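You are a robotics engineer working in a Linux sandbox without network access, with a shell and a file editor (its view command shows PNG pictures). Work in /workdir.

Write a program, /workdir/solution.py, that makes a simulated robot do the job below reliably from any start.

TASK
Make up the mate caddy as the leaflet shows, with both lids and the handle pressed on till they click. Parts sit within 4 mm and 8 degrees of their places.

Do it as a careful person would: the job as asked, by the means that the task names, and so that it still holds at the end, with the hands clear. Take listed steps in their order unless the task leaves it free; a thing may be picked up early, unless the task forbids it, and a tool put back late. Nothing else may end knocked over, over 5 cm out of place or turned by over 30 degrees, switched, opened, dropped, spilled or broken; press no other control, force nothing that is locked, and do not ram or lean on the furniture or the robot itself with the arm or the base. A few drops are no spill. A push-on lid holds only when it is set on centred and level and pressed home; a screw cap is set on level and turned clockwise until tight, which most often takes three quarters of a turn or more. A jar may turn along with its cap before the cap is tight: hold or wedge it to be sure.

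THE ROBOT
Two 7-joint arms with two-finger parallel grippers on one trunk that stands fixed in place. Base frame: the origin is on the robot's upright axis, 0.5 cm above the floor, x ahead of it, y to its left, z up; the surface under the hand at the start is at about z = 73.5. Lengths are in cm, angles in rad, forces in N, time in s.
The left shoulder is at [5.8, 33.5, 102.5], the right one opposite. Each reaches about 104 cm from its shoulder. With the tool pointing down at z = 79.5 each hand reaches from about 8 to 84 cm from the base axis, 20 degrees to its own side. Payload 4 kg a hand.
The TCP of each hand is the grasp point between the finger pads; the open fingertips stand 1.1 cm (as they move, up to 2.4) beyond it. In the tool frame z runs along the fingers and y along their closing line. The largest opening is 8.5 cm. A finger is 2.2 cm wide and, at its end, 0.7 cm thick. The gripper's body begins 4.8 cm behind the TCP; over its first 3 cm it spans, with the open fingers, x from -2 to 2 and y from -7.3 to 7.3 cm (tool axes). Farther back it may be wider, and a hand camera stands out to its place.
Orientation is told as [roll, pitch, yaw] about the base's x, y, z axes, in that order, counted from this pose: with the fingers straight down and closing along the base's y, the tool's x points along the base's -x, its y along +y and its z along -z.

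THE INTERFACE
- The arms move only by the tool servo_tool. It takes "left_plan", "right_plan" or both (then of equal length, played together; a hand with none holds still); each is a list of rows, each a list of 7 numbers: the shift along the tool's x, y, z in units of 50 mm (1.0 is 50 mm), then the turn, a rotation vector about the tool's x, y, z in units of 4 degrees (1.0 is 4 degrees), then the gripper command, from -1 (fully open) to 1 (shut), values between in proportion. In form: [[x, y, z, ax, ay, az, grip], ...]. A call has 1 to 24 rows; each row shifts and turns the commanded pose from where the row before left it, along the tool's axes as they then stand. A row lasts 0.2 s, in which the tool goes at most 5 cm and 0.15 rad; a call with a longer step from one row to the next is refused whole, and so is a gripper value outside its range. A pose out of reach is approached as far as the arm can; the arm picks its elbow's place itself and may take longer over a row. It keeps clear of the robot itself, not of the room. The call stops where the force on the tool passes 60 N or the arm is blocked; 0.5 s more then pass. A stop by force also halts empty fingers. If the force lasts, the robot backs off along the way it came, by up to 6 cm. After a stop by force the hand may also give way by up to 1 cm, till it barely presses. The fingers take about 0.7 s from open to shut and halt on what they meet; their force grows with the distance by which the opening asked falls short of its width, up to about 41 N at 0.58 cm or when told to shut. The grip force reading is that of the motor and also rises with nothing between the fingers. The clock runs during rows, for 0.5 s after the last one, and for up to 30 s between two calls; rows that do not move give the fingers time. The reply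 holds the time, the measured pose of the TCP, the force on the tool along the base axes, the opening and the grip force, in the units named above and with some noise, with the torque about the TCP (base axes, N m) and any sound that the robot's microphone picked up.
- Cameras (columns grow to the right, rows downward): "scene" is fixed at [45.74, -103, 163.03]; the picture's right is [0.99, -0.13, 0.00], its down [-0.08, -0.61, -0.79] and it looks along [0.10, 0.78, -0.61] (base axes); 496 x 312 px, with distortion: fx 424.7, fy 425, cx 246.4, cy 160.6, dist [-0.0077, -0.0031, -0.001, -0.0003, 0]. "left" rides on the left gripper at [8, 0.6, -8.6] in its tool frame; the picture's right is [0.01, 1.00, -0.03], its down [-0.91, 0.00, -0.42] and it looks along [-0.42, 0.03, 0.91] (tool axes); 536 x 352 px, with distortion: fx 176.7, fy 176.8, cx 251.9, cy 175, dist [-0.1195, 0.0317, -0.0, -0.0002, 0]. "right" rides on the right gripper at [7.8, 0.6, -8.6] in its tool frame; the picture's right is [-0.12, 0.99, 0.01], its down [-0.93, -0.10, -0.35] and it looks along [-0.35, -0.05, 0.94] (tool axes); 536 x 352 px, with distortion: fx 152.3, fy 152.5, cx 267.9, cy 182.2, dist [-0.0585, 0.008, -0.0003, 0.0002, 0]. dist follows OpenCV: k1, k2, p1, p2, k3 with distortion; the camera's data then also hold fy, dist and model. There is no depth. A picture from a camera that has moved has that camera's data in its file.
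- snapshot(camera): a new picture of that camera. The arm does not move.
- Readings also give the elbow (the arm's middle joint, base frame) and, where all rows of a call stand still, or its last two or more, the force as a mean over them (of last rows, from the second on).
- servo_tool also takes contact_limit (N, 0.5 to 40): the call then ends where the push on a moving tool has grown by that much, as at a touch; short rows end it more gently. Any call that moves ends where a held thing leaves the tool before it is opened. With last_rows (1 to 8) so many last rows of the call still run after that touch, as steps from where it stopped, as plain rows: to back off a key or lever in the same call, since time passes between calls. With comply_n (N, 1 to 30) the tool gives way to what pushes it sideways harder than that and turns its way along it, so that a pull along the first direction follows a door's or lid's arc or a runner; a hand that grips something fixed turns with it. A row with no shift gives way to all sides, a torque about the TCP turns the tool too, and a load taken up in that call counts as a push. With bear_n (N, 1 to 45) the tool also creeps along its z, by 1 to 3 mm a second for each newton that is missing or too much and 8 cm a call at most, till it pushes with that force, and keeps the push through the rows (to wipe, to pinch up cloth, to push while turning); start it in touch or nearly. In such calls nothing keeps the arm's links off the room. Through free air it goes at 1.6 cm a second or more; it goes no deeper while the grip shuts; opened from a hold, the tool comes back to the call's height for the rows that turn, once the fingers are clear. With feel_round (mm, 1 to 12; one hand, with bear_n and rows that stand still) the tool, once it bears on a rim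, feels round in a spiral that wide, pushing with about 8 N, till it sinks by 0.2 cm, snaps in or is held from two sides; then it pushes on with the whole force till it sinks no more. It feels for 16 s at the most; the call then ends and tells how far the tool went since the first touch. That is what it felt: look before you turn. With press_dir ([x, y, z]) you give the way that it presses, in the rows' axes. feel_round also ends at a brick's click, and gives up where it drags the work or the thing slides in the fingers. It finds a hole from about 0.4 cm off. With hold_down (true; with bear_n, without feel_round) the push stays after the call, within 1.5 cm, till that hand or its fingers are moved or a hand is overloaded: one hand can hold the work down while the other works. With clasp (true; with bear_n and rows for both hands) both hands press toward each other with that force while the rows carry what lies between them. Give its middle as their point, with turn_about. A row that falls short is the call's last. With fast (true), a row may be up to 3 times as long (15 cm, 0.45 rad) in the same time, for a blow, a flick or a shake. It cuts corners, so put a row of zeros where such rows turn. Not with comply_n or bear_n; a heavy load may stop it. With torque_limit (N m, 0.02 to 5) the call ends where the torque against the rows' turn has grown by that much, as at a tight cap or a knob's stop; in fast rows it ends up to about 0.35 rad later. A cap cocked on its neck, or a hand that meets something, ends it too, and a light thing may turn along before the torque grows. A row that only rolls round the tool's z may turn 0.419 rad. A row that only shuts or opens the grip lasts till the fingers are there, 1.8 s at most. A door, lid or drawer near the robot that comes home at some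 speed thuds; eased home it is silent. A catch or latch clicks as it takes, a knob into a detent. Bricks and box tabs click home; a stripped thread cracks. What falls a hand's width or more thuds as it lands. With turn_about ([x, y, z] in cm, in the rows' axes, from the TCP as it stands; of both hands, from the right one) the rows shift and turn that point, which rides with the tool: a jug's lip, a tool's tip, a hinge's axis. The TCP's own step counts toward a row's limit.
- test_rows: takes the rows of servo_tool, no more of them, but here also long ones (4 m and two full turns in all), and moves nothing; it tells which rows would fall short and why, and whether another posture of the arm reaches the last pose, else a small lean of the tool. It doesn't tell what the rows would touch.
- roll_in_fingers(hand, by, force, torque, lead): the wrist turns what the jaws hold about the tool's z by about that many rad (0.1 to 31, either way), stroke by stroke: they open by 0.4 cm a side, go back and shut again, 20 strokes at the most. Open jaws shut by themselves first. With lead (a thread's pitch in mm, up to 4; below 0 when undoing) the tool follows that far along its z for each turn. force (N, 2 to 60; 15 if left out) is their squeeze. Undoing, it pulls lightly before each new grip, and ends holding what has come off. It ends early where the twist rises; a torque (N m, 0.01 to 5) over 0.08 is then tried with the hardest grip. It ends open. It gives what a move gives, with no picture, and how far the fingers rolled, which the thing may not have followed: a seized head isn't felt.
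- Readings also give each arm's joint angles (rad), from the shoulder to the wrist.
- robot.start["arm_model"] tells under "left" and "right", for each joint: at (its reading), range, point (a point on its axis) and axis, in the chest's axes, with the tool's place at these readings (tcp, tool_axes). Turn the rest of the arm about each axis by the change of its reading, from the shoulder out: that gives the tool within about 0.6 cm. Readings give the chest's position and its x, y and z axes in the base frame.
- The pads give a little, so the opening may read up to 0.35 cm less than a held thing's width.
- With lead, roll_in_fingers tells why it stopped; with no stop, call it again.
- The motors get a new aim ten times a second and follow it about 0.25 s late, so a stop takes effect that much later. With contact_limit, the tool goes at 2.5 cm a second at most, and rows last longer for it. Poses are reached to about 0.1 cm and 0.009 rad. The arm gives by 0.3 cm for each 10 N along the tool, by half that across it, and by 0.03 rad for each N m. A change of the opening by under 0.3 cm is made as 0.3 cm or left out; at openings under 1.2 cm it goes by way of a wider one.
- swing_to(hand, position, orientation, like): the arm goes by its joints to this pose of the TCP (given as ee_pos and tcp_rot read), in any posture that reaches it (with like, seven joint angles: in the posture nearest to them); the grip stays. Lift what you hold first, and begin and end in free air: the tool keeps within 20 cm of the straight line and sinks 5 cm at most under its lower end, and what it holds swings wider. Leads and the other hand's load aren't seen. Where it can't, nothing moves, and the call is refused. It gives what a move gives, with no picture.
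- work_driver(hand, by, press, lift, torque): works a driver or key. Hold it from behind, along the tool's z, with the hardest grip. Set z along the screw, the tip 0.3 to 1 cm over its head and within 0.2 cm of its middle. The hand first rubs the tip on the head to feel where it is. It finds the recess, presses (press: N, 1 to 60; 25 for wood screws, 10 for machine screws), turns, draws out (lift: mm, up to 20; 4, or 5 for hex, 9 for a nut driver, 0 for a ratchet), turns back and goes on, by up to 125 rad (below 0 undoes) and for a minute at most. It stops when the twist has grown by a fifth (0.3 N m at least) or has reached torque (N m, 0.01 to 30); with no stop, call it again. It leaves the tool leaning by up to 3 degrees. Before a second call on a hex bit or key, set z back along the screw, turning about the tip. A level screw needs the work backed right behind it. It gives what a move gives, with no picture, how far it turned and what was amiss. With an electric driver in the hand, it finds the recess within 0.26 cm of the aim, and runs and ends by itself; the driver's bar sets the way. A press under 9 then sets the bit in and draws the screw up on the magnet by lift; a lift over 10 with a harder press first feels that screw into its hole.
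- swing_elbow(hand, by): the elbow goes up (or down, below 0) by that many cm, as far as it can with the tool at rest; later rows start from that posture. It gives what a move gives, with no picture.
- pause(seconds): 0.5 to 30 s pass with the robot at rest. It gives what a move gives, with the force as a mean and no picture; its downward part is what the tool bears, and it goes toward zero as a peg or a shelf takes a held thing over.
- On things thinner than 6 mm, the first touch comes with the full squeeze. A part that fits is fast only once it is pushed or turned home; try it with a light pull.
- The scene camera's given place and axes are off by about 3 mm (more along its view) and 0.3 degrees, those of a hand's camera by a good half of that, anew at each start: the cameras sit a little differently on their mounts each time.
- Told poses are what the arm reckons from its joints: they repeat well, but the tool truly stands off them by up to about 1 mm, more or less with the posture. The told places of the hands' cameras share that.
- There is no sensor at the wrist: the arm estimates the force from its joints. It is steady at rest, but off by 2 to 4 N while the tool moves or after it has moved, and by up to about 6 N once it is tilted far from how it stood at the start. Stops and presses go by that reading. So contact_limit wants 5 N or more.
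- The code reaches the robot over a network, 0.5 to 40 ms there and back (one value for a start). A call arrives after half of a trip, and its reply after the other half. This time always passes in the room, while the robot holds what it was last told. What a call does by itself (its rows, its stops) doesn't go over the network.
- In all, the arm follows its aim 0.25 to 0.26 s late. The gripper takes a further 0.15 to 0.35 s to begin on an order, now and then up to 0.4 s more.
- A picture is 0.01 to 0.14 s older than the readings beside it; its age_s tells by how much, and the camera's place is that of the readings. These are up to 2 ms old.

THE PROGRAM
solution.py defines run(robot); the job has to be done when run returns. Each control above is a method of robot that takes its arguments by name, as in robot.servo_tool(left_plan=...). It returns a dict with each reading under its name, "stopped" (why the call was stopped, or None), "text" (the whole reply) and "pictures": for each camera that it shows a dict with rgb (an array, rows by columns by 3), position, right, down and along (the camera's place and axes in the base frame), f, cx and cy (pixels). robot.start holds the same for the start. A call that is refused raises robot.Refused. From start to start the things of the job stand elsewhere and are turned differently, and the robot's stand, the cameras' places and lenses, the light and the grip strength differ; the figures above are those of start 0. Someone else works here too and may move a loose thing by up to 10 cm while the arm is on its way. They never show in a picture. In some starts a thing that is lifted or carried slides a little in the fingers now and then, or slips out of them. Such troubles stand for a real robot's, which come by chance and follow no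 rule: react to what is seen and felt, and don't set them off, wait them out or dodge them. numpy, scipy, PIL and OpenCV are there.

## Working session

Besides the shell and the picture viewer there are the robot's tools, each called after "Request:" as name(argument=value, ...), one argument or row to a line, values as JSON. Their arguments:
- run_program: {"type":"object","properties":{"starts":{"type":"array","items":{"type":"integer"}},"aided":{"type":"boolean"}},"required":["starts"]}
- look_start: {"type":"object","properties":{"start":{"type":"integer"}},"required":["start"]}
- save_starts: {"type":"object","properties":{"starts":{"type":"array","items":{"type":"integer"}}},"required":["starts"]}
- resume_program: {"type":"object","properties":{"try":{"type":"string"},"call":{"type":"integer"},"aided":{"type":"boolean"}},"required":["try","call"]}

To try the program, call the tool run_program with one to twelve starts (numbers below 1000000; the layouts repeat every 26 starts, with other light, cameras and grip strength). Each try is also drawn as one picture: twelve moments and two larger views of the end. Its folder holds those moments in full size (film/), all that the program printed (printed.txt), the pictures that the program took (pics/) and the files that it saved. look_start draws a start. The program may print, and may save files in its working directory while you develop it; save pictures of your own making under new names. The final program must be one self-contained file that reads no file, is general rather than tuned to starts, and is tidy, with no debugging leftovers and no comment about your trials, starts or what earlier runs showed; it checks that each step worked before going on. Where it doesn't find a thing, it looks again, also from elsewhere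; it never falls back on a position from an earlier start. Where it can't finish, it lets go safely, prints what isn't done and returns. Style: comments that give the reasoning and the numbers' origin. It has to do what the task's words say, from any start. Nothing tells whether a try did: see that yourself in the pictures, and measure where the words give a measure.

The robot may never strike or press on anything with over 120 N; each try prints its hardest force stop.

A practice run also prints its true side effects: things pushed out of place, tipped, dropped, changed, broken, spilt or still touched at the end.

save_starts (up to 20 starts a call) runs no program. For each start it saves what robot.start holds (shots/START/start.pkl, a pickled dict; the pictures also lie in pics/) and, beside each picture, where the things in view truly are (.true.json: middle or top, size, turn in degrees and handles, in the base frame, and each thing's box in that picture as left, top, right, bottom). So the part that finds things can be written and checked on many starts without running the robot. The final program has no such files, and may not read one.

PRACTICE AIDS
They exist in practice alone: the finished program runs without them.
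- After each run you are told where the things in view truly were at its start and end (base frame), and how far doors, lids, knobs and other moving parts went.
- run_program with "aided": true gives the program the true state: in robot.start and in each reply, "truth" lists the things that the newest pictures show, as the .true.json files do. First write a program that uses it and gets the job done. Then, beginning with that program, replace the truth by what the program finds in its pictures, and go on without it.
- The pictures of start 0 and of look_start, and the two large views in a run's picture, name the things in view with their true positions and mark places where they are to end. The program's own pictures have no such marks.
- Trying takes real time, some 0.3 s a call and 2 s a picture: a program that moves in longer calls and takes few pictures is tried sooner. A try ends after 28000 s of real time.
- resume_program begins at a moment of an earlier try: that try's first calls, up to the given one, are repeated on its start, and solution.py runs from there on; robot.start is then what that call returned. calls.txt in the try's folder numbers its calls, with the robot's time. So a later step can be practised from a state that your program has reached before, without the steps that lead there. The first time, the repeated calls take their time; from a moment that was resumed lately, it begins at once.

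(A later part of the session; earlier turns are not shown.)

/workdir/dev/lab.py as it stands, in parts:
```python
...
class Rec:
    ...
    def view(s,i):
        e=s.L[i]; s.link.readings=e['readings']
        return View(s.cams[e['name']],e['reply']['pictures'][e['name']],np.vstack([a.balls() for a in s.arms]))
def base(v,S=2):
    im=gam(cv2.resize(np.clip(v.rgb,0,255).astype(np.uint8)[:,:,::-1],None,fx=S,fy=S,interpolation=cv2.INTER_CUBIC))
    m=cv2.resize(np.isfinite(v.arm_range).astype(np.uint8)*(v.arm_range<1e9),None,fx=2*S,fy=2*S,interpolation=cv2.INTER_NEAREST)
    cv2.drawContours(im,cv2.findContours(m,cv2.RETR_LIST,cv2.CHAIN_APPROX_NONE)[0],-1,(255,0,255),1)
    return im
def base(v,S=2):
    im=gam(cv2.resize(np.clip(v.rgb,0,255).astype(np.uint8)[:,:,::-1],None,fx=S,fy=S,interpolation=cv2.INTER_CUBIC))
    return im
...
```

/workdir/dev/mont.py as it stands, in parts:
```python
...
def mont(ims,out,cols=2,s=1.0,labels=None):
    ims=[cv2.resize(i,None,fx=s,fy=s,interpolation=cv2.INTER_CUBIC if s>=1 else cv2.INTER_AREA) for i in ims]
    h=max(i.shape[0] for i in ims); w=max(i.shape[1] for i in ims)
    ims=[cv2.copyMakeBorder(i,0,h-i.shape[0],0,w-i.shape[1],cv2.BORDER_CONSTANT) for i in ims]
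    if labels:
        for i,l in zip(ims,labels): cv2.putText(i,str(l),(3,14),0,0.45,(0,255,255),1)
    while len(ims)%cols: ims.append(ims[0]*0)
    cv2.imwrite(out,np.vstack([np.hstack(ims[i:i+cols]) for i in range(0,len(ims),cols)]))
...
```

```bash
cd /workdir/dev; cat src/e_plan.py
```

```text
# ----------------------------------------------------------------------------
# Planning: grasps, ways and viewpoints
# ----------------------------------------------------------------------------

@dataclass
class Grasp:
    tool: np.ndarray  # the tool's pose in the part's axes
    width: float
    cost: float
    kind: tuple  # grasps of one kind differ only by a symmetry of the part


@dataclass
class Plan:
    arm: Arm
    grasp: Grasp
    goal: np.ndarray  # the pose in which the part is to be set down
    cost: float
    final: bool = True  # False: only put down on the table, to be taken anew


PITCHES = np.array([0, 10, -10, 20, -20, 30, -30, 40, -40, 50, -50, 62, -62]) * DEG


def pinch(centre, depth, width, yaw, pitch):
    """The tool's pose for a pinch at `centre`. The pads' lowest corner lies
    `depth` lower, and their level section through the centre is centred on it."""
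    slope = max(np.tan(abs(pitch)), 1e-6)
    outer = min(depth * slope, 2.5)
    inner = max(-depth / slope, outer - 2.2 / np.cos(pitch))
    side = -np.sign(pitch) or 1.0  # the lowest corner's side, along the tool's x
    corner = centre + turn(UP * yaw) @ (side * (outer + inner) / 2, 0, -depth)
    axes = tool_axes(yaw, pitch)
    return pose(corner - axes @ (1.1 * side, 0, fingertip(width)), axes)


def pitch_cost(pitch):
    return (pitch / (22 * DEG)) ** 2


def round_grasps(scale, holds):
    """Pinches across the axis. holds: height, depth, width and cost of each."""
    return [Grasp(pinch(height * scale * UP, depth * scale, width * scale, yaw, pitch), width * scale,
                  cost + pitch_cost(pitch), (height, pitch))
            for height, depth, width, cost in holds for pitch in PITCHES for yaw in np.arange(24) * 15 * DEG]


def plate_grasps(scale):
    """The plate is too wide for the jaws, and fingers on its rim would foul the
    box, so it is pinched by a web between two wells. The tips go right through
    where there is room below."""
    grasps = []
    for (xa, ra), (xb, rb) in zip(WELLS, WELLS[1:]):
        x, width = (xa + ra + xb - rb) / 2 * scale, (xb - rb - xa - ra) * scale
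        for pitch, yaw, through in itertools.product(PITCHES[:9], (np.pi / 2, -np.pi / 2), (True, False)):
            depth = 0.55 + 0.9 * abs(np.sin(pitch)) if through else 0.22 * scale
            grasps.append(Grasp(pinch(np.array([x, 0, 0.3 * scale]), depth, width, yaw, pitch), width,
                                pitch_cost(pitch) * (1 if through else 3) + 0.3 * abs(x) - 1.0 * through,
                                (len(grasps),)))
    return grasps


def handle_grasps(scale):
    """Pinches on the middle of the bar. Straight from above the bar would hide
    the legs from the hand's camera, so the hand is rolled about it."""
    bar, width = pose(BAR_HEIGHT * scale * UP), 1.8 * scale
    return [Grasp(pose(axes=turn(UP * yaw)) @ bar @ pose(axes=turn(EX * roll))
                  @ pinch(np.zeros(3), 1.5, width, 0, pitch), width,
                  pitch_cost(pitch) + ((abs(roll) - 25 * DEG) / (15 * DEG)) ** 2, (pitch, roll))
            for pitch in PITCHES[:9] for roll in np.array([25, -25, 35, -35, 50, -50]) * DEG for yaw in (0, np.pi)]


@dataclass
class Step:
    """How one part goes into the caddy; lengths at scale 1."""
    seat: np.ndarray  # its origin in the box's axes
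    entry: float  # how far above that it begins to go in
    grasps: Callable
    spare: float  # by how much the jaws open wider than it, to take it
    stand_off: float  # how far the hand backs away till the tips are clear of it
    clicks: bool = False


def tin_step(well):
    return Step(np.array([well[0], 0, FLOOR]), WALL - FLOOR,
                partial(round_grasps, holds=[(6.2, 1.4, 5.2, 0)]), 2.0, 5.0)


def lid_step(well):
    return Step(np.array([well[0], 0, FLOOR + TIN_HEIGHT - PLUG]), PLUG + 0.5,
                partial(round_grasps, holds=[(2.1, 0.65, 1.55, 0)]), 1.8, 4.0, clicks=True)


# In the leaflet's order: the plate, with its large well at the tube's end; the
# green tin in the far well and the white one in the middle; their lids; the
# gourd in the large well; the bombilla in the tube; the handle.
STEPS = {
    "well plate": Step(LEDGE * UP, 6.0 - LEDGE, plate_grasps, 1.5, 5.0),
    "yerba tin": tin_step(WELLS[0]),
    "sugar tin": tin_step(WELLS[1]),
    "yerba tin lid": lid_step(WELLS[0]),
    "sugar tin lid": lid_step(WELLS[1]),
    "mate gourd": Step(np.array([WELLS[2][0], 0, FLOOR]), WALL - FLOOR,
                       partial(round_grasps, holds=[(6.8, 1.1, 5.0, 0)]), 2.2, 4.5),
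    "bombilla": Step(TUBE + FLOOR * UP, 6.0 - FLOOR,
                     partial(round_grasps, holds=[(10.8, 1.2, 1.28, 0), (14.2, 1.2, 0.76, 2)]), 1.8, 8.0),
    "caddy handle": Step(SOCKET_FLOOR * UP, WALL - SOCKET_FLOOR, handle_grasps, 2.2, 5.0, clicks=True),
}
HOVER = 1.0  # cm between a part and its opening while they are lined up
LIFT = 2.0  # cm by which a part is first raised


def backed(tools, by):
    return shifted(tools, -by * tools[..., :3, 2])


class Planner:
    def __init__(self, scene, arms):
        self.scene, self.arms = scene, arms

    def clearance(self, tools, balls, skip=(), table=True):
        """For each tool pose, the least gap between its balls and anything."""
        points = apply(tools, balls[:, :3])
        gaps = points[..., 2] - self.scene.table if table else np.full(points.shape[:2], np.inf)
        for thing in self.scene.known():
            if thing not in skip:
                gaps = np.minimum(gaps, thing.distance(points, 8.0))
        return (gaps - balls[:, 3]).min(1)

    def gap_to_arm(self, arm, tools, other):
        """The least gap between an arm in these poses and the other as it stands."""
        wrists, elbows = backed(tools, arm.hand)[:, :3, 3], arm.posture(tools)[1]
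        links = np.vstack([np.linspace(a, b, 6).reshape(-1, 3) for a, b in ((wrists, elbows), (elbows, arm.shoulder))])
        balls = self.moving_balls(arm)
        tree = cKDTree(other.balls()[:, :3])
        return min((tree.query(apply(tools, balls[:, :3]))[0] - balls[:, 3]).min(),
                   tree.query(links)[0].min() - 5.8) - 5.8

    @staticmethod
    def moving_balls(arm):
        balls = hand_balls(arm.opening)
        if arm.load:
            skin = arm.load.skin(arm.hold)
            balls = np.vstack([balls, np.c_[skin, np.full(len(skin), 0.1)]])
        return balls

    def seat(self, part):
        return self.scene.box.pose @ pose(STEPS[part.name].seat * part.scale)

    def grasp_costs(self, arm, part, grasps, at, rise, spare):
        """The cost of each grasp on the part in pose `at`: infinite unless the
        hand can get there, back away and raise the part."""
        step = STEPS[part.name]
        tools = at @ np.array([g.tool for g in grasps])
        stations = [tools, backed(tools, step.stand_off / 2), backed(tools, step.stand_off)]
        costs = np.max([arm.strain(t) for t in (*stations, shifted(tools, rise * UP))], 0)
        costs += 0.3 * pitch_cost(np.pi - lean(tools))
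        widths = np.array([g.width for g in grasps])
        for width in np.unique(widths[np.isfinite(costs)]):
            rows = (widths == width) & np.isfinite(costs)
            balls = hand_balls(min(width + spare, FULL_OPENING))
            gap = np.min([self.clearance(t[rows], balls, [part, self.scene.rest], False) for t in stations], 0)
            shut = hand_balls(width)
            heights = apply(tools[rows], shut[:, :3])[..., 2] - shut[:, 3] - self.scene.table
            low = (heights < np.where(shut[:, 3] > 0.5, 0.5, 0.0)).any(1)  # only the tips may graze the table
            costs[rows] += np.where(low | (gap < 0.05), np.inf, 2.5 * np.maximum(1.2 - gap, 0) ** 2)
        return costs

    def transfer(self, part, grasps, takes, puts, goal):
        """The best plan, given each arm's costs of taking and of putting down.
        A part may be put down in any pose that its symmetry makes the same."""
        best = None
        kinds = {}
        for k, grasp in enumerate(grasps):
            kinds.setdefault(grasp.kind, []).append(k)
        tools = np.array([g.tool for g in grasps])
        for arm, take, put in zip(self.arms, takes, puts):
            before, after = (arm.posture(at @ tools)[0][:, 6] for at in (part.pose, goal))
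            for rows in kinds.values():
                costs = (take[rows, None] + put[None, rows] + grasps[rows[0]].cost
                         + 0.15 * np.abs(before[rows, None] - after[None, rows]))
                i, j = np.unravel_index(costs.argmin(), costs.shape)
                if costs[i, j] < (best.cost if best else np.inf):
                    best = Plan(arm, grasps[rows[i]], goal @ tools[rows[j]] @ inverse(tools[rows[i]]), costs[i, j])
        return best

    def plan(self, part, failed=()):
        """How to get a part to its seat. Where no one grasp serves well at both
        ends, it is first put down on a free patch of table within easy reach."""
        step = STEPS[part.name]
        grasps = step.grasps(part.scale)
        seat, rise = self.seat(part), step.entry * part.scale + HOVER
        takes = [self.grasp_costs(arm, part, grasps, part.pose, LIFT, step.spare) for arm in self.arms]
        puts = [self.grasp_costs(arm, part, grasps, seat, rise, 1.0) for arm in self.arms]
        for tried in failed:
            takes[self.arms.index(tried.arm)] += [1.5 * (g.kind == tried.grasp.kind) for g in grasps]
        best = self.transfer(part, grasps, takes, puts, seat)
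        detour = 12.0 if part.shape in (BOMBILLA, HANDLE) else 5.0  # these two topple easily
        if best and best.cost < detour:
            return best
        for spot in self.scene.free_spots(part):
            there = [self.grasp_costs(arm, part, grasps, spot, LIFT, step.spare) for arm in self.arms]
            first = self.transfer(part, grasps, takes, there, spot)
            second = self.transfer(part, grasps, there, puts, seat)
            if first and second:
                first.cost, first.final = 0.5 * first.cost + second.cost + 0.6 * detour, False
                if best is None or first.cost < best.cost:
                    best = first
        if best is None:
            raise Setback("no hand can get at it")
        return best

    def sweep(self, arm, start, end, bow):
        """Poses from start to end on a level way, bowed sideways by `bow` cm,
        turning the way round that the last joint allows."""
        def headed(m):
            tilt = turn(unit(np.cross(-UP, m[:3, 2])) * (np.pi - lean(m)))
            x = tilt.T @ m[:3, 0]
            return np.arctan2(x[1], x[0]), turn_vector(tilt)

        (yaw_a, tilt_a), (yaw_b, tilt_b) = headed(start), headed(end)
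        qa, qb = arm.posture(start)[0], arm.posture(end)[0]
        by_joints = -arm.mirror * (qb[6] - qa[6] + qb[0] - qa[0] + 0.5 * (qb[4] - qa[4]))
        spin = by_joints + (yaw_b - yaw_a - by_joints + np.pi) % (2 * np.pi) - np.pi
        rest = turn_vector(turn(-UP * spin) @ end[:3, :3] @ start[:3, :3].T)
        chord = (end - start)[:3, 3] * (1, 1, 0)
        aside = np.cross(UP, unit(chord + 1e-6 * EY))
        n = int(max(2, (length(chord) + 2 * abs(bow)) / 2.5, (abs(spin) + length(rest)) / 0.12)) + 1
        poses = []
        for u in np.linspace(0, 1, n + 1):
            if arm.load:  # the load stays upright
                axes = turn(UP * spin * u) @ turn(rest * u) @ start[:3, :3]
            else:
                axes = turn(tilt_a + (tilt_b - tilt_a) * u) @ turn(UP * spin * u) @ turn(-tilt_a) @ start[:3, :3]
            poses.append(pose(start[:3, 3] + chord * u + aside * bow * np.sin(np.pi * u), axes))
        return np.array(poses)

    def way(self, arm, end, bow):
        """The cheapest heights along one sweep: a shortest path through a grid
        of stations by heights. A load is carried low, so that it can't fall
        far; an empty hand travels above everything."""
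        start = arm.aim
        sweep = self.sweep(arm, start, end, bow)
        low, high = sorted([start[2, 3], end[2, 3]])
        heights = np.r_[np.linspace(low, high, int((high - low) / 2) + 2),
                        np.arange(high + 2, max(self.scene.table + 42, high + 3), 2.0)]
        grid = np.repeat(sweep[:, None], len(heights), 1)
        grid[..., 2, 3] = heights
        grid = arm.drawn_in(grid).reshape(-1, 4, 4)
        index = np.arange(len(grid)).reshape(len(sweep), -1)
        first = index[0, np.abs(heights - start[2, 3]).argmin()]
        last = index[-1, np.abs(heights - end[2, 3]).argmin()]
        balls = self.moving_balls(arm)
        gap = self.clearance(grid, balls, [arm.load], False)
        above = (apply(grid, balls[:, :3])[..., 2] - balls[:, 3]).min(1) - self.scene.table
        gap = np.minimum(gap, above + 1.5)
        costs = 1 + np.minimum(arm.strain(grid), 300) + 3 * np.maximum(3 - gap, 0) ** 2 + 1000 * (gap < 0.5)
        costs += 0.3 * np.maximum(above, 0) if arm.load else 0.1 * np.maximum(20 - above, 0)
        costs[[first, last]] = 1
        pairs = [(index[:, :-1], index[:, 1:]), (index[:, 1:], index[:, :-1]), (index[:-1], index[1:]),
                 (index[:-1, :-1], index[1:, 1:]), (index[:-1, 1:], index[1:, :-1])]
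        a, b = (np.concatenate([pair[k].ravel() for pair in pairs]) for k in (0, 1))
        weights = costs[b] * (1 + 0.1 * length(grid[a, :3, 3] - grid[b, :3, 3]))
        total, before = dijkstra(csr_matrix((weights, (a, b)), (len(grid),) * 2), indices=first,
                                 return_predecessors=True)
        nodes = [last]
        while before[nodes[-1]] != first:
            nodes.append(before[nodes[-1]])
        return total[last], [*grid[nodes[:0:-1]], end]

    def route(self, arm, end):
        bows = (0, 9, -9, 18, -18) if arm.load else (0,)
        cost, nodes = min((self.way(arm, end, bow) for bow in bows), key=lambda w: w[0])
        if cost > 1000:
            cost, nodes = min([(cost, nodes)] + [self.way(arm, end, bow) for bow in (13, -13, 27, -27)],
                              key=lambda w: w[0])
        return cost, [p for a, b in zip([arm.aim] + nodes, nodes) for p in line(a, b, 4.8, 0.145)]

    def viewpoint(self, arm, target, distance, taken=(), apart=40 * DEG, other=None):
        """An easy pose from which the hand's camera has a clear view of a point,
        from a side that differs by `apart` from those of the views taken. With
        `other`, that arm stays where it is. None if there is no such pose."""
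        tilts = [np.zeros(3)] + [t for angle in (14, 28, 42, 56) for t in circle(angle * DEG, 18 * DEG)[0]]
        axes = (turn(tilts)[:, None] @ np.array([tool_axes(k * 30 * DEG) for k in range(12)])).reshape(-1, 3, 3)
        tools = np.tile(np.eye(4), (len(axes), 1, 1))
        tools[:, :3, :3], tools[:, :3, 3] = axes, target - axes @ (CAMERA_AT + distance * GAZE)
        costs = arm.strain(tools) + 0.15 * pitch_cost(np.pi - lean(tools))
        costs += 0.05 * np.abs(arm.posture(tools)[0][:, 6] - arm.posture(arm.aim)[0][6])
        for view in taken:
            angle = np.arccos(np.clip(axes @ GAZE @ unit(target - view.eye), -1, 1))
            costs += 4 * np.maximum(1 - angle / apart, 0)
            costs += 0.6 * np.maximum(axes[:, :, 1] @ view.pose[:3, 0], 0) ** 2
        balls = hand_balls(FULL_OPENING)
        rows = np.argsort(costs)[:min(300, np.isfinite(costs).sum())]
        sight = np.c_[CAMERA_AT + np.linspace(3, distance - 5, 12)[:, None] * GAZE, np.zeros(12)]
        costs[rows] += 3 * (self.clearance(tools[rows], sight) < 0.8)
        if other:
            body = other.balls()
            gaps = length(apply(tools[rows], sight[:, :3])[:, :, None] - body[:, :3]) - body[:, 3]
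            costs[rows] += 5 * (gaps.min((1, 2)) < 0.5)
        for tool in tools[rows[np.argsort(costs[rows])]]:
            if self.clearance(tool[None], balls)[0] > 3.5 and not (other and self.gap_to_arm(arm, tool[None], other) < 2):
                return tool
        return None
```

```bash
cd /workdir/dev; cat src/f_job.py truthscene.py devtail.py build_aided.sh ed.py
```

```text
# ----------------------------------------------------------------------------
# The job
# ----------------------------------------------------------------------------

class Job:
    def __init__(self, robot):
        link = Link(robot)
        self.arms = [Arm(link, "left"), Arm(link, "right")]
        self.scene = Scene(link, self.arms)
        self.planner = Planner(self.scene, self.arms)

    # --- getting about ---

    @staticmethod
    def home(arm):
        """High up in front of its own shoulder, out of the other arm's way."""
        return pose(arm.shoulder + (22, 2 * arm.mirror, 13), tool_axes(np.pi))

    def travel(self, arm, end):
        cost, route = self.planner.route(arm, end)
        other = self.arms[arm is self.arms[0]]
        if (length(offset(other.aim, self.home(other))[:3]) > 2
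                and self.planner.gap_to_arm(arm, np.array(route), other) < 6):
            other.follow(self.planner.route(other, self.home(other))[1])
        done = arm.follow(route)
        self.check_load(arm)
        arm.raise_elbow()
        if not done and not arm.follow(self.planner.route(arm, end)[1]):
            self.check_load(arm)
            raise Setback("the arm didn't get there")

    def check_load(self, arm):
        if arm.load and arm.opening < 0.3:
            arm.load = None
            raise Setback("it slipped out of the fingers")

    def survey(self):
        views = []
        for arm in self.arms:
            if arm.aim[2, 3] < 105:
                arm.go(shifted(arm.aim, (105 - arm.aim[2, 3]) * UP), 4)
            arm.swing(self.home(arm))
        views.append(self.scene.picture("scene"))
        for arm in self.arms:
            for x, y, pitch in ((38, 40, 6), (66, 40, 16), (64, 12, 16), (38, 12, 6)):
                arm.go(pose((x, y * arm.mirror, 104), tool_axes(np.pi, pitch * DEG)), 4.5)
                views.append(self.scene.picture(arm.side))
            arm.go(self.home(arm), 4.5)
        self.scene.take_stock(views)

    # --- handling a part ---

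    def take(self, part, plan):
        arm, grasp, step = plan.arm, plan.grasp, STEPS[part.name]
        arm.asked = min(grasp.width + step.spare, FULL_OPENING)
        planned = part.pose
        near = backed(planned @ grasp.tool, step.stand_off)
        for station in (arm.drawn_in(shifted(near, 9 * UP)), near):
            self.travel(arm, station)
            self.scene.review(arm, part)
            if length(offset(part.pose, planned)[:3]) > 1.0:
                raise Setback("it has been moved")
        tool = part.pose @ grasp.tool
        arm.settle(backed(tool, step.stand_off - 1), within=0.15)
        if not arm.go(tool, 0.5, contact_limit=7):
            short = (tool[:3, 3] - arm.tool[:3, 3]) @ tool[:3, 2]
            if short > (0.9 if part.shape is PLATE else 0.4):
                arm.go(backed(arm.aim, step.stand_off))
                raise Setback("the fingers met something")
            arm.go(backed(arm.aim, 0.08))
        arm.set_opening(grasp.width + 0.3)
        arm.set_opening(0)
        if abs(arm.opening - grasp.width) > 0.55:
            self.release(arm, step)
            raise Setback("the fingers didn't get it")
        arm.load, arm.hold = part, inverse(arm.tool) @ part.pose
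        arm.go(arm.drawn_in(shifted(arm.aim, {BOMBILLA: 5.5, HANDLE: 3.0}.get(part.shape, LIFT) * UP)), 0.7)
        self.check_load(arm)
        self.scene.review(arm, part)

    def release(self, arm, step):
        """Let go by degrees, since a sudden release from the full squeeze kicks
        a light thing aside, and draw the fingers off."""
        width = arm.opening
        arm.load = None
        for extra in (-0.33, 0.0, 0.35, 1.0):
            if width + extra > 0.3:
                arm.set_opening(width + extra)
        arm.go(backed(arm.aim, step.stand_off), 1.0)

    def put(self, part, plan):
        arm, step = plan.arm, STEPS[part.name]
        on_box = inverse(self.scene.box.pose) @ plan.goal
        rise = step.entry * part.scale + HOVER if plan.final else LIFT

        def tool_at(height):
            goal = self.scene.box.pose @ on_box if plan.final else plan.goal
            return shifted(goal @ inverse(arm.hold), height * UP)

        self.travel(arm, tool_at(rise))
        for attempt in range(4):
            self.scene.review(arm, part)
            feet = apply(arm.hold, np.array([[part.shape.low[0], 0, 0], [part.shape.high[0], 0, 0]]) * part.scale)
            arm.settle(tool_at(rise - HOVER / 2), feet, 0.12)
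            arm.go(tool_at(-0.4), 0.4, contact_limit=8)
            self.check_load(arm)
            left = arm.tool[2, 3] - tool_at(0)[2, 3]
            if left < (0.25 if not step.clicks else 0.6 * step.entry - 0.2):
                break
            self.scene.review(arm, part)
            arm.go(tool_at(rise), 1.0)
        if step.clicks and plan.final:
            self.press(arm)
        self.release(arm, step)
        part.seated = plan.final
        self.scene.review(arm, part)

    def press(self, arm):
        for force in (12, 18, 25, 33, 40, 45):
            if "snap" in arm.heard:
                return True
            arm.follow([arm.aim] * 4, bear_n=force, press_dir=(arm.aim[:3, :3].T @ -UP).tolist())
        return "snap" in arm.heard

    def fit(self, part):
        failed = []
        for _ in range(5):
            plan = None
            try:
                plan = self.planner.plan(part, failed)
                self.take(part, plan)
                plan.arm.heard = ""
                self.put(part, plan)
                if plan.final:
                    return True
            except Setback as why:
                print(f"{part.name}: {why}")
                if plan:
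                    failed.append(plan)
                    self.scene.review(plan.arm, part)
        return False

    def work(self):
        self.survey()
        for name in STEPS:
            if not self.fit(self.scene.things[name]):
                print("NOT DONE", name)
        for arm in self.arms:
            self.travel(arm, self.home(arm))


def run(robot):
    Job(robot).work()
class Scene:
    def __init__(s,link,arms):
        s.link,s.arms=link,arms
        s.things={n:Thing(n,sh,r) for n,sh,r in [('mate caddy box',BOX,0),('well plate',PLATE,0),('yerba tin',TIN,1),('sugar tin',TIN,1),('yerba tin lid',LID,1),('sugar tin lid',LID,1),('mate gourd',GOURD,1),('bombilla',BOMBILLA,1),('caddy handle',HANDLE,0),('parts board',BOARD,0),('leaflet',LEAFLET,0)]}
        s.box=s.things['mate caddy box']; s.rest=Thing('rest',Shape([Block((-10,10),(-6,6),(0,1.7))])); s.things['rest']=s.rest
        s.table=74
    def known(s): return [t for t in s.things.values() if t.pose is not None]
    def picture(s,cam): s.link.robot.snapshot(camera=cam)
    def take_stock(s,views):
        T=s.link.robot.T; sc=true_scale(T); s.table=T['mate caddy box']['foot_top_z'][0]
        for n,t in s.things.items():
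            if n in T:
                t.scale=sc if n!='leaflet' else T[n]['size'][0]/39
                m=true_pose(T[n],sc,s.table,T)
                if t.round and t.pose is not None:
                    x=t.pose[:3,0]; m[:3,:3]=turn(UP*np.arctan2(x[1],x[0]))
                t.pose=m
        if s.rest.pose is None: s.rest.pose=pose([*T['well plate']['centre'][:2],s.table],turn(UP*T['well plate']['yaw']*DEG))
    def review(s,arm,part):
        s.picture(arm.side); s.picture('scene'); s.take_stock(0)
        if arm.load:
            part.pose[:3,:3]=(arm.tool@arm.hold)[:3,:3]; arm.hold=inverse(arm.tool)@part.pose
    def free_spots(s,part):
        out=[]
        for x in range(40,65,4):
            for y in range(-28,30,4):
                for yaw in ([0] if part.round else np.arange(8)*np.pi/4):
                    m=pose((x,y,s.table),turn(UP*yaw)); g=min(t.distance(part.skin(m),8).min() for t in s.known() if t is not part)
                    if g>3: out.append((abs(y)*.1+abs(x-50)*.1-min(g,7),m))
        out.sort(key=lambda a:a[0]); return [m for _,m in out[:(4 if part.round else 24)]]

# ======================= development only =======================
import pickle, time, traceback
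def true_scale(T): return (T['mate caddy box']['size'][0]+T['caddy handle']['size'][0]+T['well plate']['size'][0])/(27.6+26.7+23.06)
SH={'mate caddy box':BOX,'well plate':PLATE,'yerba tin':TIN,'sugar tin':TIN,'yerba tin lid':LID,'sugar tin lid':LID,'mate gourd':GOURD,'bombilla':BOMBILLA,'caddy handle':HANDLE,'parts board':BOARD,'leaflet':LEAFLET}
def true_pose(t,sc,table=None,T=None):
    R=turn(UP*t['yaw']*DEG)
    if t['name']=='leaflet': return pose([*t['centre'][:2],t['foot_top_z'][0]],R)@pose((0,-t['size'][1]/2,0))
    return pose(np.array(t['centre'])-R@SH[t['name']].middle*sc,R)
class Spy:
    def __init__(s,r):
        s.r=r; s.start=r.start; s.Refused=r.Refused; s.T={}; s.n=0; s.last=r.start; s.log=[]; s.job=s.part=s.phase=None; s.t0=time.time(); s.fresh=set()
        s.note(r.start,'start',{}); s.log.append(dict(n=0,name='start',reply=r.start,T=dict(s.T)))
    def note(s,rep,name,kw):
        s.fresh=set()
        for t in rep.get('truth') or []:
            o=s.T.get(t['name']); s.T[t['name']]=t; s.fresh.add(t['name'])
            held=[a for a in (s.job.arms if s.job else []) if a.load and a.load.name==t['name']]
            if held and name!='snapshot':
                sd=held[0].side; tool=pose(rep[sd+'_ee_pos'],Rotation.from_euler('xyz',rep[sd+'_tcp_rot']).as_matrix()@TOOL_DOWN)
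                print(f'      held {t["name"]} in tool',apply(inverse(tool),t['centre']).round(2),'tilt',t['tilt'],'z',t['foot_top_z'])
            elif o and not held and (length(np.subtract(o['centre'],t['centre']))>.25 or abs(o['tilt']-t['tilt'])>2):
                print(f'      MOVED {t["name"]}',o['centre'],o['yaw'],o['tilt'],'->',t['centre'],t['yaw'],t['tilt'])
    def __getattr__(s,name):
        def f(**kw):
            try: rep=getattr(s.r,name)(**kw)
            except s.r.Refused as e:
                print('REFUSED',name,e); raise
            s.n+=1
            if name not in('snapshot','test_rows'):
                s.last=rep; sd=kw.get('hand') or ('left' if 'left_plan' in kw else 'right')
                extra=[l for l in rep['text'].split('\n') if not l.startswith(('left','right','chest','clock'))]
                print(f'   #{s.n} {rep["clock"]} {name[:7]} {sd[0]} n={len(kw.get(sd+"_plan",[]))}',{k:v for k,v in kw.items() if k in('contact_limit','bear_n','feel_round')} or '',rep[sd+'_ee_pos'],'F',rep[sd+'_ft_force'],'w',rep[sd+'_grip_width'],rep[sd+'_grasp_force'],'q',np.round(rep[sd+'_joint angles'],1).tolist(),' | '.join(extra)[:260].replace('the force on the tool changed by as much as was asked; the commanded pose now lies on the row\'s line, as far along as the tool got','TOUCH'))
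            s.note(rep,name,kw)
            if name=='snapshot':
                s.log.append(dict(n=s.n,name=kw['camera'],reply=rep,readings={k:v for k,v in s.last.items() if k not in('pictures','truth','text')},T=dict(s.T),fresh=s.fresh,part=getattr(s,'part',None),phase=getattr(s,'phase',None),
                  loads={a.side:(a.load.name,a.hold) for a in s.job.arms if a.load},poses={n:(t.pose,t.scale,t.seated) for n,t in s.job.scene.things.items()}))
            return rep
        return f
def run(robot):
    np.set_printoptions(precision=2,suppress=True,linewidth=200)
    spy=Spy(robot); job=spy.job=Job(spy)
    def wrap(obj,name,after=None,before=None):
        f=getattr(obj,name)
        def g(*a,**k):
            if before: before(*a,**k)
            t=time.process_time(); r=f(*a,**k)
            if after: after(r,time.process_time()-t,*a,**k)
            return r
        setattr(obj,name,g)
    def ph(p):
        def g(part,*a,**k): spy.phase=p; spy.part=part.name; print('==',p,part.name)
        return g
    wrap(job,'take',before=ph('take'))
    def result(name):
        T=spy.T
        if name not in T: return
        sc=true_scale(T); b=true_pose(T['mate caddy box'],sc); t=T[name]
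        print('RESULT',name,(apply(inverse(b),t['centre'])/sc-SH[name].middle).round(2),'seat',STEPS[name].seat,'yaw',(t['yaw']-T['mate caddy box']['yaw'])%360,'tilt',t['tilt'])
    wrap(job,'put',lambda r,t,part,*a:result(part.name),ph('put'))
    wrap(job.planner,'plan',lambda p,t,part,*a:print('PLAN',part.name,p.arm.side,np.round(p.grasp.kind,2),'lean',round(180-lean(p.grasp.tool)/DEG),'cost',round(p.cost,2),'final',p.final,'cpu',round(t,1)))
    wrap(job.planner,'route',lambda r,t,*a:r[0]>300 and print('  ROUTE cost',round(r[0]),len(r[1]),'cpu',round(t,1)))
    try: job.work()
    except Exception: traceback.print_exc(file=__import__('sys').stdout)
    pickle.dump(spy.log,open('log.pkl','wb'))
    print('END real',round(time.time()-spy.t0),'cpu',round(time.process_time()))
    print(' '*2500)
cd /workdir/dev; cat src/a_geom.py src/b_shapes.py src/d_arm.py truthscene.py src/e_plan.py src/f_job.py devtail.py > ../solution.py
def sub(f,a,b,n=1):
    f='/workdir/dev/'+f; s=open(f).read(); assert a in s,(f,a[:80]); assert n==0 or s.count(a)==n,(f,s.count(a),a[:80]); open(f,'w').write(s.replace(a,b))
def between(f,a,b,new):
    f='/workdir/dev/'+f; s=open(f).read(); i=s.index(a); j=s.index(b,i) if b else len(s); open(f,'w').write(s[:i]+new+s[j:])
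```

```bash
cd /workdir/dev; cat lab.py t1.py t4.py mont.py; ls ../runs | tail -40
```

```text
import sys,pickle,glob,time,types,os
sys.path.insert(0,'/workdir/dev')
from mont import *
for _f in sorted(glob.glob('/workdir/dev/src/*.py')): exec(compile(open(_f).read(),_f,'exec'))
exec(open('/workdir/dev/devtail.py').read().split('class Spy')[0])
np.set_printoptions(precision=2,suppress=True,linewidth=200)
class Rec:
    def __init__(s,d):
        if isinstance(d,int): d=glob.glob(f'/workdir/runs/01[23]_start{d}')[0]
        elif not d.startswith('/'): d='/workdir/runs/'+d
        s.L=pickle.load(open(d+'/log.pkl','rb'))
        s.link=Link(types.SimpleNamespace(start=s.L[0]['reply'])); s.arms=[Arm(s.link,'left'),Arm(s.link,'right')]
        s.cams={n:Camera(*((.17,.003) if n!='scene' else (.4,.006))) for n in('left','right','scene')}
        s.T=s.L[9]['T']; s.sc=true_scale(s.T); s.table=s.T['mate caddy box']['foot_top_z'][0]
    def view(s,i):
        e=s.L[i]; s.link.readings=e['readings']
        return View(s.cams[e['name']],e['reply']['pictures'][e['name']],np.vstack([a.balls() for a in s.arms]))
def base(v,S=2):
    im=gam(cv2.resize(np.clip(v.rgb,0,255).astype(np.uint8)[:,:,::-1],None,fx=S,fy=S,interpolation=cv2.INTER_CUBIC))
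    m=cv2.resize(np.isfinite(v.arm_range).astype(np.uint8)*(v.arm_range<1e9),None,fx=2*S,fy=2*S,interpolation=cv2.INTER_NEAREST)
    cv2.drawContours(im,cv2.findContours(m,cv2.RETR_LIST,cv2.CHAIN_APPROX_NONE)[0],-1,(255,0,255),1)
    return im
def base(v,S=2):
    im=gam(cv2.resize(np.clip(v.rgb,0,255).astype(np.uint8)[:,:,::-1],None,fx=S,fy=S,interpolation=cv2.INTER_CUBIC))
    return im
def draw(v,things,S=2,blockers=None,im=None):
    if im is None: im=base(v,S)
    for t in things:
        for m in match(t,[v],FINE,things if blockers is None else blockers):
            for p,f in zip(v.project(m.points)[0],m.found()):
                cv2.circle(im,tuple((((p+.5)*S-.5)*16).astype(int).tolist()),16 if S>1 else 8,(0,255,0) if f>.25 else (0,0,255),-1,cv2.LINE_AA,4)
    return im
def crop(v,t,im,S,size=420):
    p,ok=v.project(t.skin(t.pose)); p=np.clip(p,0,v.size); lo,hi=p.min(0),p.max(0); c=(lo+hi)/2; h=(hi-lo).max()*.58
    k=size/(2*h*S); M=np.array([[k,0,size/2-k*c[0]*S],[0,k,size/2-k*c[1]*S]]); return cv2.warpAffine(im,M,(size,size),flags=cv2.INTER_AREA)
def zoom(v,t,blockers,size=420,also=()):
    p,ok=v.project(t.skin(t.pose)); p=np.clip(p,0,v.size); lo,hi=p.min(0),p.max(0); c=(lo+hi)/2; k=size/(max((hi-lo).max(),10)*1.2)
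    M=np.array([[k,0,size/2-k*c[0]],[0,k,size/2-k*c[1]]]); im=gam(cv2.warpAffine(np.clip(v.rgb,0,255).astype(np.uint8)[:,:,::-1].copy(),M,(size,size),flags=cv2.INTER_CUBIC))
    for u in (t,*also):
      for m in match(u,[v],FINE,blockers):
        for p,f in zip(v.project(m.points)[0],m.found()):
            cv2.circle(im,tuple(((M@np.r_[p,1])*16).astype(int).tolist()),14,(0,255,0) if f>.25 else (0,0,255),-1,cv2.LINE_AA,4)
    return im
def true_things(r,T):
    out={}
    for n,sh in SH.items():
        if n in T and n!='leaflet':
            t=Thing(n,sh); t.scale=r.sc; t.pose=true_pose(T[n],r.sc); out[n]=t
    return out
def calibrated(st):
    r=Rec(st); TT=true_things(r,r.T); V=[r.view(i) for i in range(1,14)]
    for n,t in TT.items():
        s=fit(t,V,Belief(t.pose,1,(.2,.2,.2) if n=='well plate' else (1e-4,1e-4,.2)),blockers=list(TT.values())); t.pose=s.pose; t.sup=s.support
    calibrate([t for n,t in TT.items() if n!='parts board'],V)
    return r,TT,V
from lab import *
for st in (4,7,10,12):
    t0=time.time(); r,TT,V=calibrated(st)
    print(st,round(time.time()-t0,1),'scale',r.sc,TT['bombilla'].scale,{k:(c.trim*[1,1,1,57,57,57]).round(2) for k,c in r.cams.items()})
    for n,t in TT.items():
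        s=fit(t,V,Belief(t.pose,1e-3,1e-4),slack=.07,blockers=list(TT.values()))
        print('  ',n,(t.middle()-r.T[n]['centre']).round(2),round(lean(t.pose)/DEG,1),round(t.sup,2),round(s.support,2),s.count)
from lab import *
for st in map(int,sys.argv[1:]):
    r=Rec(st); V=[r.view(i) for i in range(1,10)]; t0=time.time(); C=Census(V,r.table,(24,-84),(124,66))
    print('##',st)
    for t in things_of_the_job():
        t0=time.time(); t.scale=r.sc if t.shape is not LEAFLET else 1.08
        yaws=[0] if t.round else np.arange(0,360,4)*DEG
        hs=[0] if t.shape not in(PLATE,HANDLE,BOMBILLA) else [.5,1.5] if t.shape is PLATE else [1.2*r.sc]
        P=C.propose(t,[(turn(UP*y),r.table+h) for y in yaws for h in hs],8); t1=time.time()
        tp=true_pose(r.T[t.name],r.sc); out=[]
        for sc,at in P:
            s=fit(t,V,Belief(at,(1,1,1 if t.shape is PLATE else .1),(.1,.1,.2) if t.shape is PLATE else (1e-3,1e-3,.2),scale=.1 if t.shape is LEAFLET else 1e-5),slack=.6 if t.shape is not LEAFLET else 2)
            err=lambda m:min(t.apart(m,tp),t.apart(m@pose(axes=turn(UP*np.pi)),tp) if t.shape is HANDLE else 99)
            out.append(f'{sc:.2f}/{s.support:.2f}({err(at):.1f}>{err(s.pose):.1f})')
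        print(f'{t.name:14s} {t1-t0:.1f}+{time.time()-t1:.1f}s',*out)
import cv2,numpy as np,glob,sys
def mont(ims,out,cols=2,s=1.0,labels=None):
    ims=[cv2.resize(i,None,fx=s,fy=s,interpolation=cv2.INTER_CUBIC if s>=1 else cv2.INTER_AREA) for i in ims]
    h=max(i.shape[0] for i in ims); w=max(i.shape[1] for i in ims)
    ims=[cv2.copyMakeBorder(i,0,h-i.shape[0],0,w-i.shape[1],cv2.BORDER_CONSTANT) for i in ims]
    if labels:
        for i,l in zip(ims,labels): cv2.putText(i,str(l),(3,14),0,0.45,(0,255,255),1)
    while len(ims)%cols: ims.append(ims[0]*0)
    cv2.imwrite(out,np.vstack([np.hstack(ims[i:i+cols]) for i in range(0,len(ims),cols)]))
def gam(i,g=0.65): return (255*(i/255.)**g).astype(np.uint8)
002_start1
004_start0
005_start8
006_start8
008_start0
009_start0
010_start0
011_start1
012_start1
012_start2
012_start3
013_start10
013_start11
013_start12
013_start13
013_start14
013_start15
013_start4
013_start5
013_start6
013_start7
013_start8
013_start9
014_start8
015_start7
015_start8
```

```bash
cd /workdir/dev; cat > v1.py <<'E'
from lab import *
r=Rec(int(sys.argv[1])); V=[r.view(i) for i in range(1,10)]
mont([base(v,1) for v in V],'/tmp/a.png',3)
E
python v1.py 7; cat ../shots/0/pics/000_scene.true.json | head -60; ls ../shots/0/pics
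```

```text
{"time_s": 0.0, "things": [{"name": "mate caddy box", "centre": [68.5, 4.9, 76.3], "size": [26.3, 11.9, 5.7], "yaw": -104.0, "tilt": 0, "foot_top_z": [73.5, 79.2], "box": [252, 138, 292, 198]}, {"name": "well plate", "centre": [67.2, 41.0, 75.5], "size": [22.0, 8.3, 0.6], "yaw": 87.0, "tilt": 0, "foot_top_z": [75.2, 75.8], "box": [241, 97, 266, 128]}, {"name": "yerba tin", "centre": [50.9, 10.3, 77.2], "size": [5.0, 5.0, 7.4], "yaw": -117.0, "tilt": 0, "foot_top_z": [73.5, 80.9], "box": [209, 145, 225, 171]}, {"name": "sugar tin", "centre": [77.9, 0.7, 77.2], "size": [5.0, 5.0, 7.4], "yaw": -41.0, "tilt": 0, "foot_top_z": [73.5, 80.9], "box": [295, 156, 312, 183]}, {"name": "mate gourd", "centre": [47.7, 17.1, 77.2], "size": [5.5, 5.5, 7.4], "yaw": -82.0, "tilt": 0, "foot_top_z": [73.5, 80.9], "box": [199, 134, 214, 159]}, {"name": "bombilla", "centre": [73.2, -24.1, 82.0], "size": [1.2, 1.2, 14.8], "yaw": -45.0, "tilt": 0, "foot_top_z": [74.6, 89.4], "box": [308, 193, 314, 220]}, {"name": "yerba tin lid", "centre": [54.5, -12.3, 74.8], "size": [5.1, 5.1, 2.7], "yaw": -41.0, "tilt": 0, "foot_top_z": [73.5, 76.1], "box": [228, 204, 245, 217]}, {"name": "sugar tin lid", "centre": [52.5, -26.6, 74.8], "size": [5.1, 5.1, 2.7], "yaw": -113.0, "tilt": 0, "foot_top_z": [73.5, 76.1], "box": [225, 241, 245, 257]}, {"name": "caddy handle", "centre": [76.3, -25.3, 82.7], "size": [25.4, 1.9, 16.2], "yaw": 56.0, "tilt": 0, "foot_top_z": [74.6, 90.8], "box": [300, 163, 344, 270]}]}000_left.json
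000_left.png
000_left.true.json
000_right.json
000_right.png
000_right.true.json
000_scene.json
000_scene.png
000_scene.true.json
```

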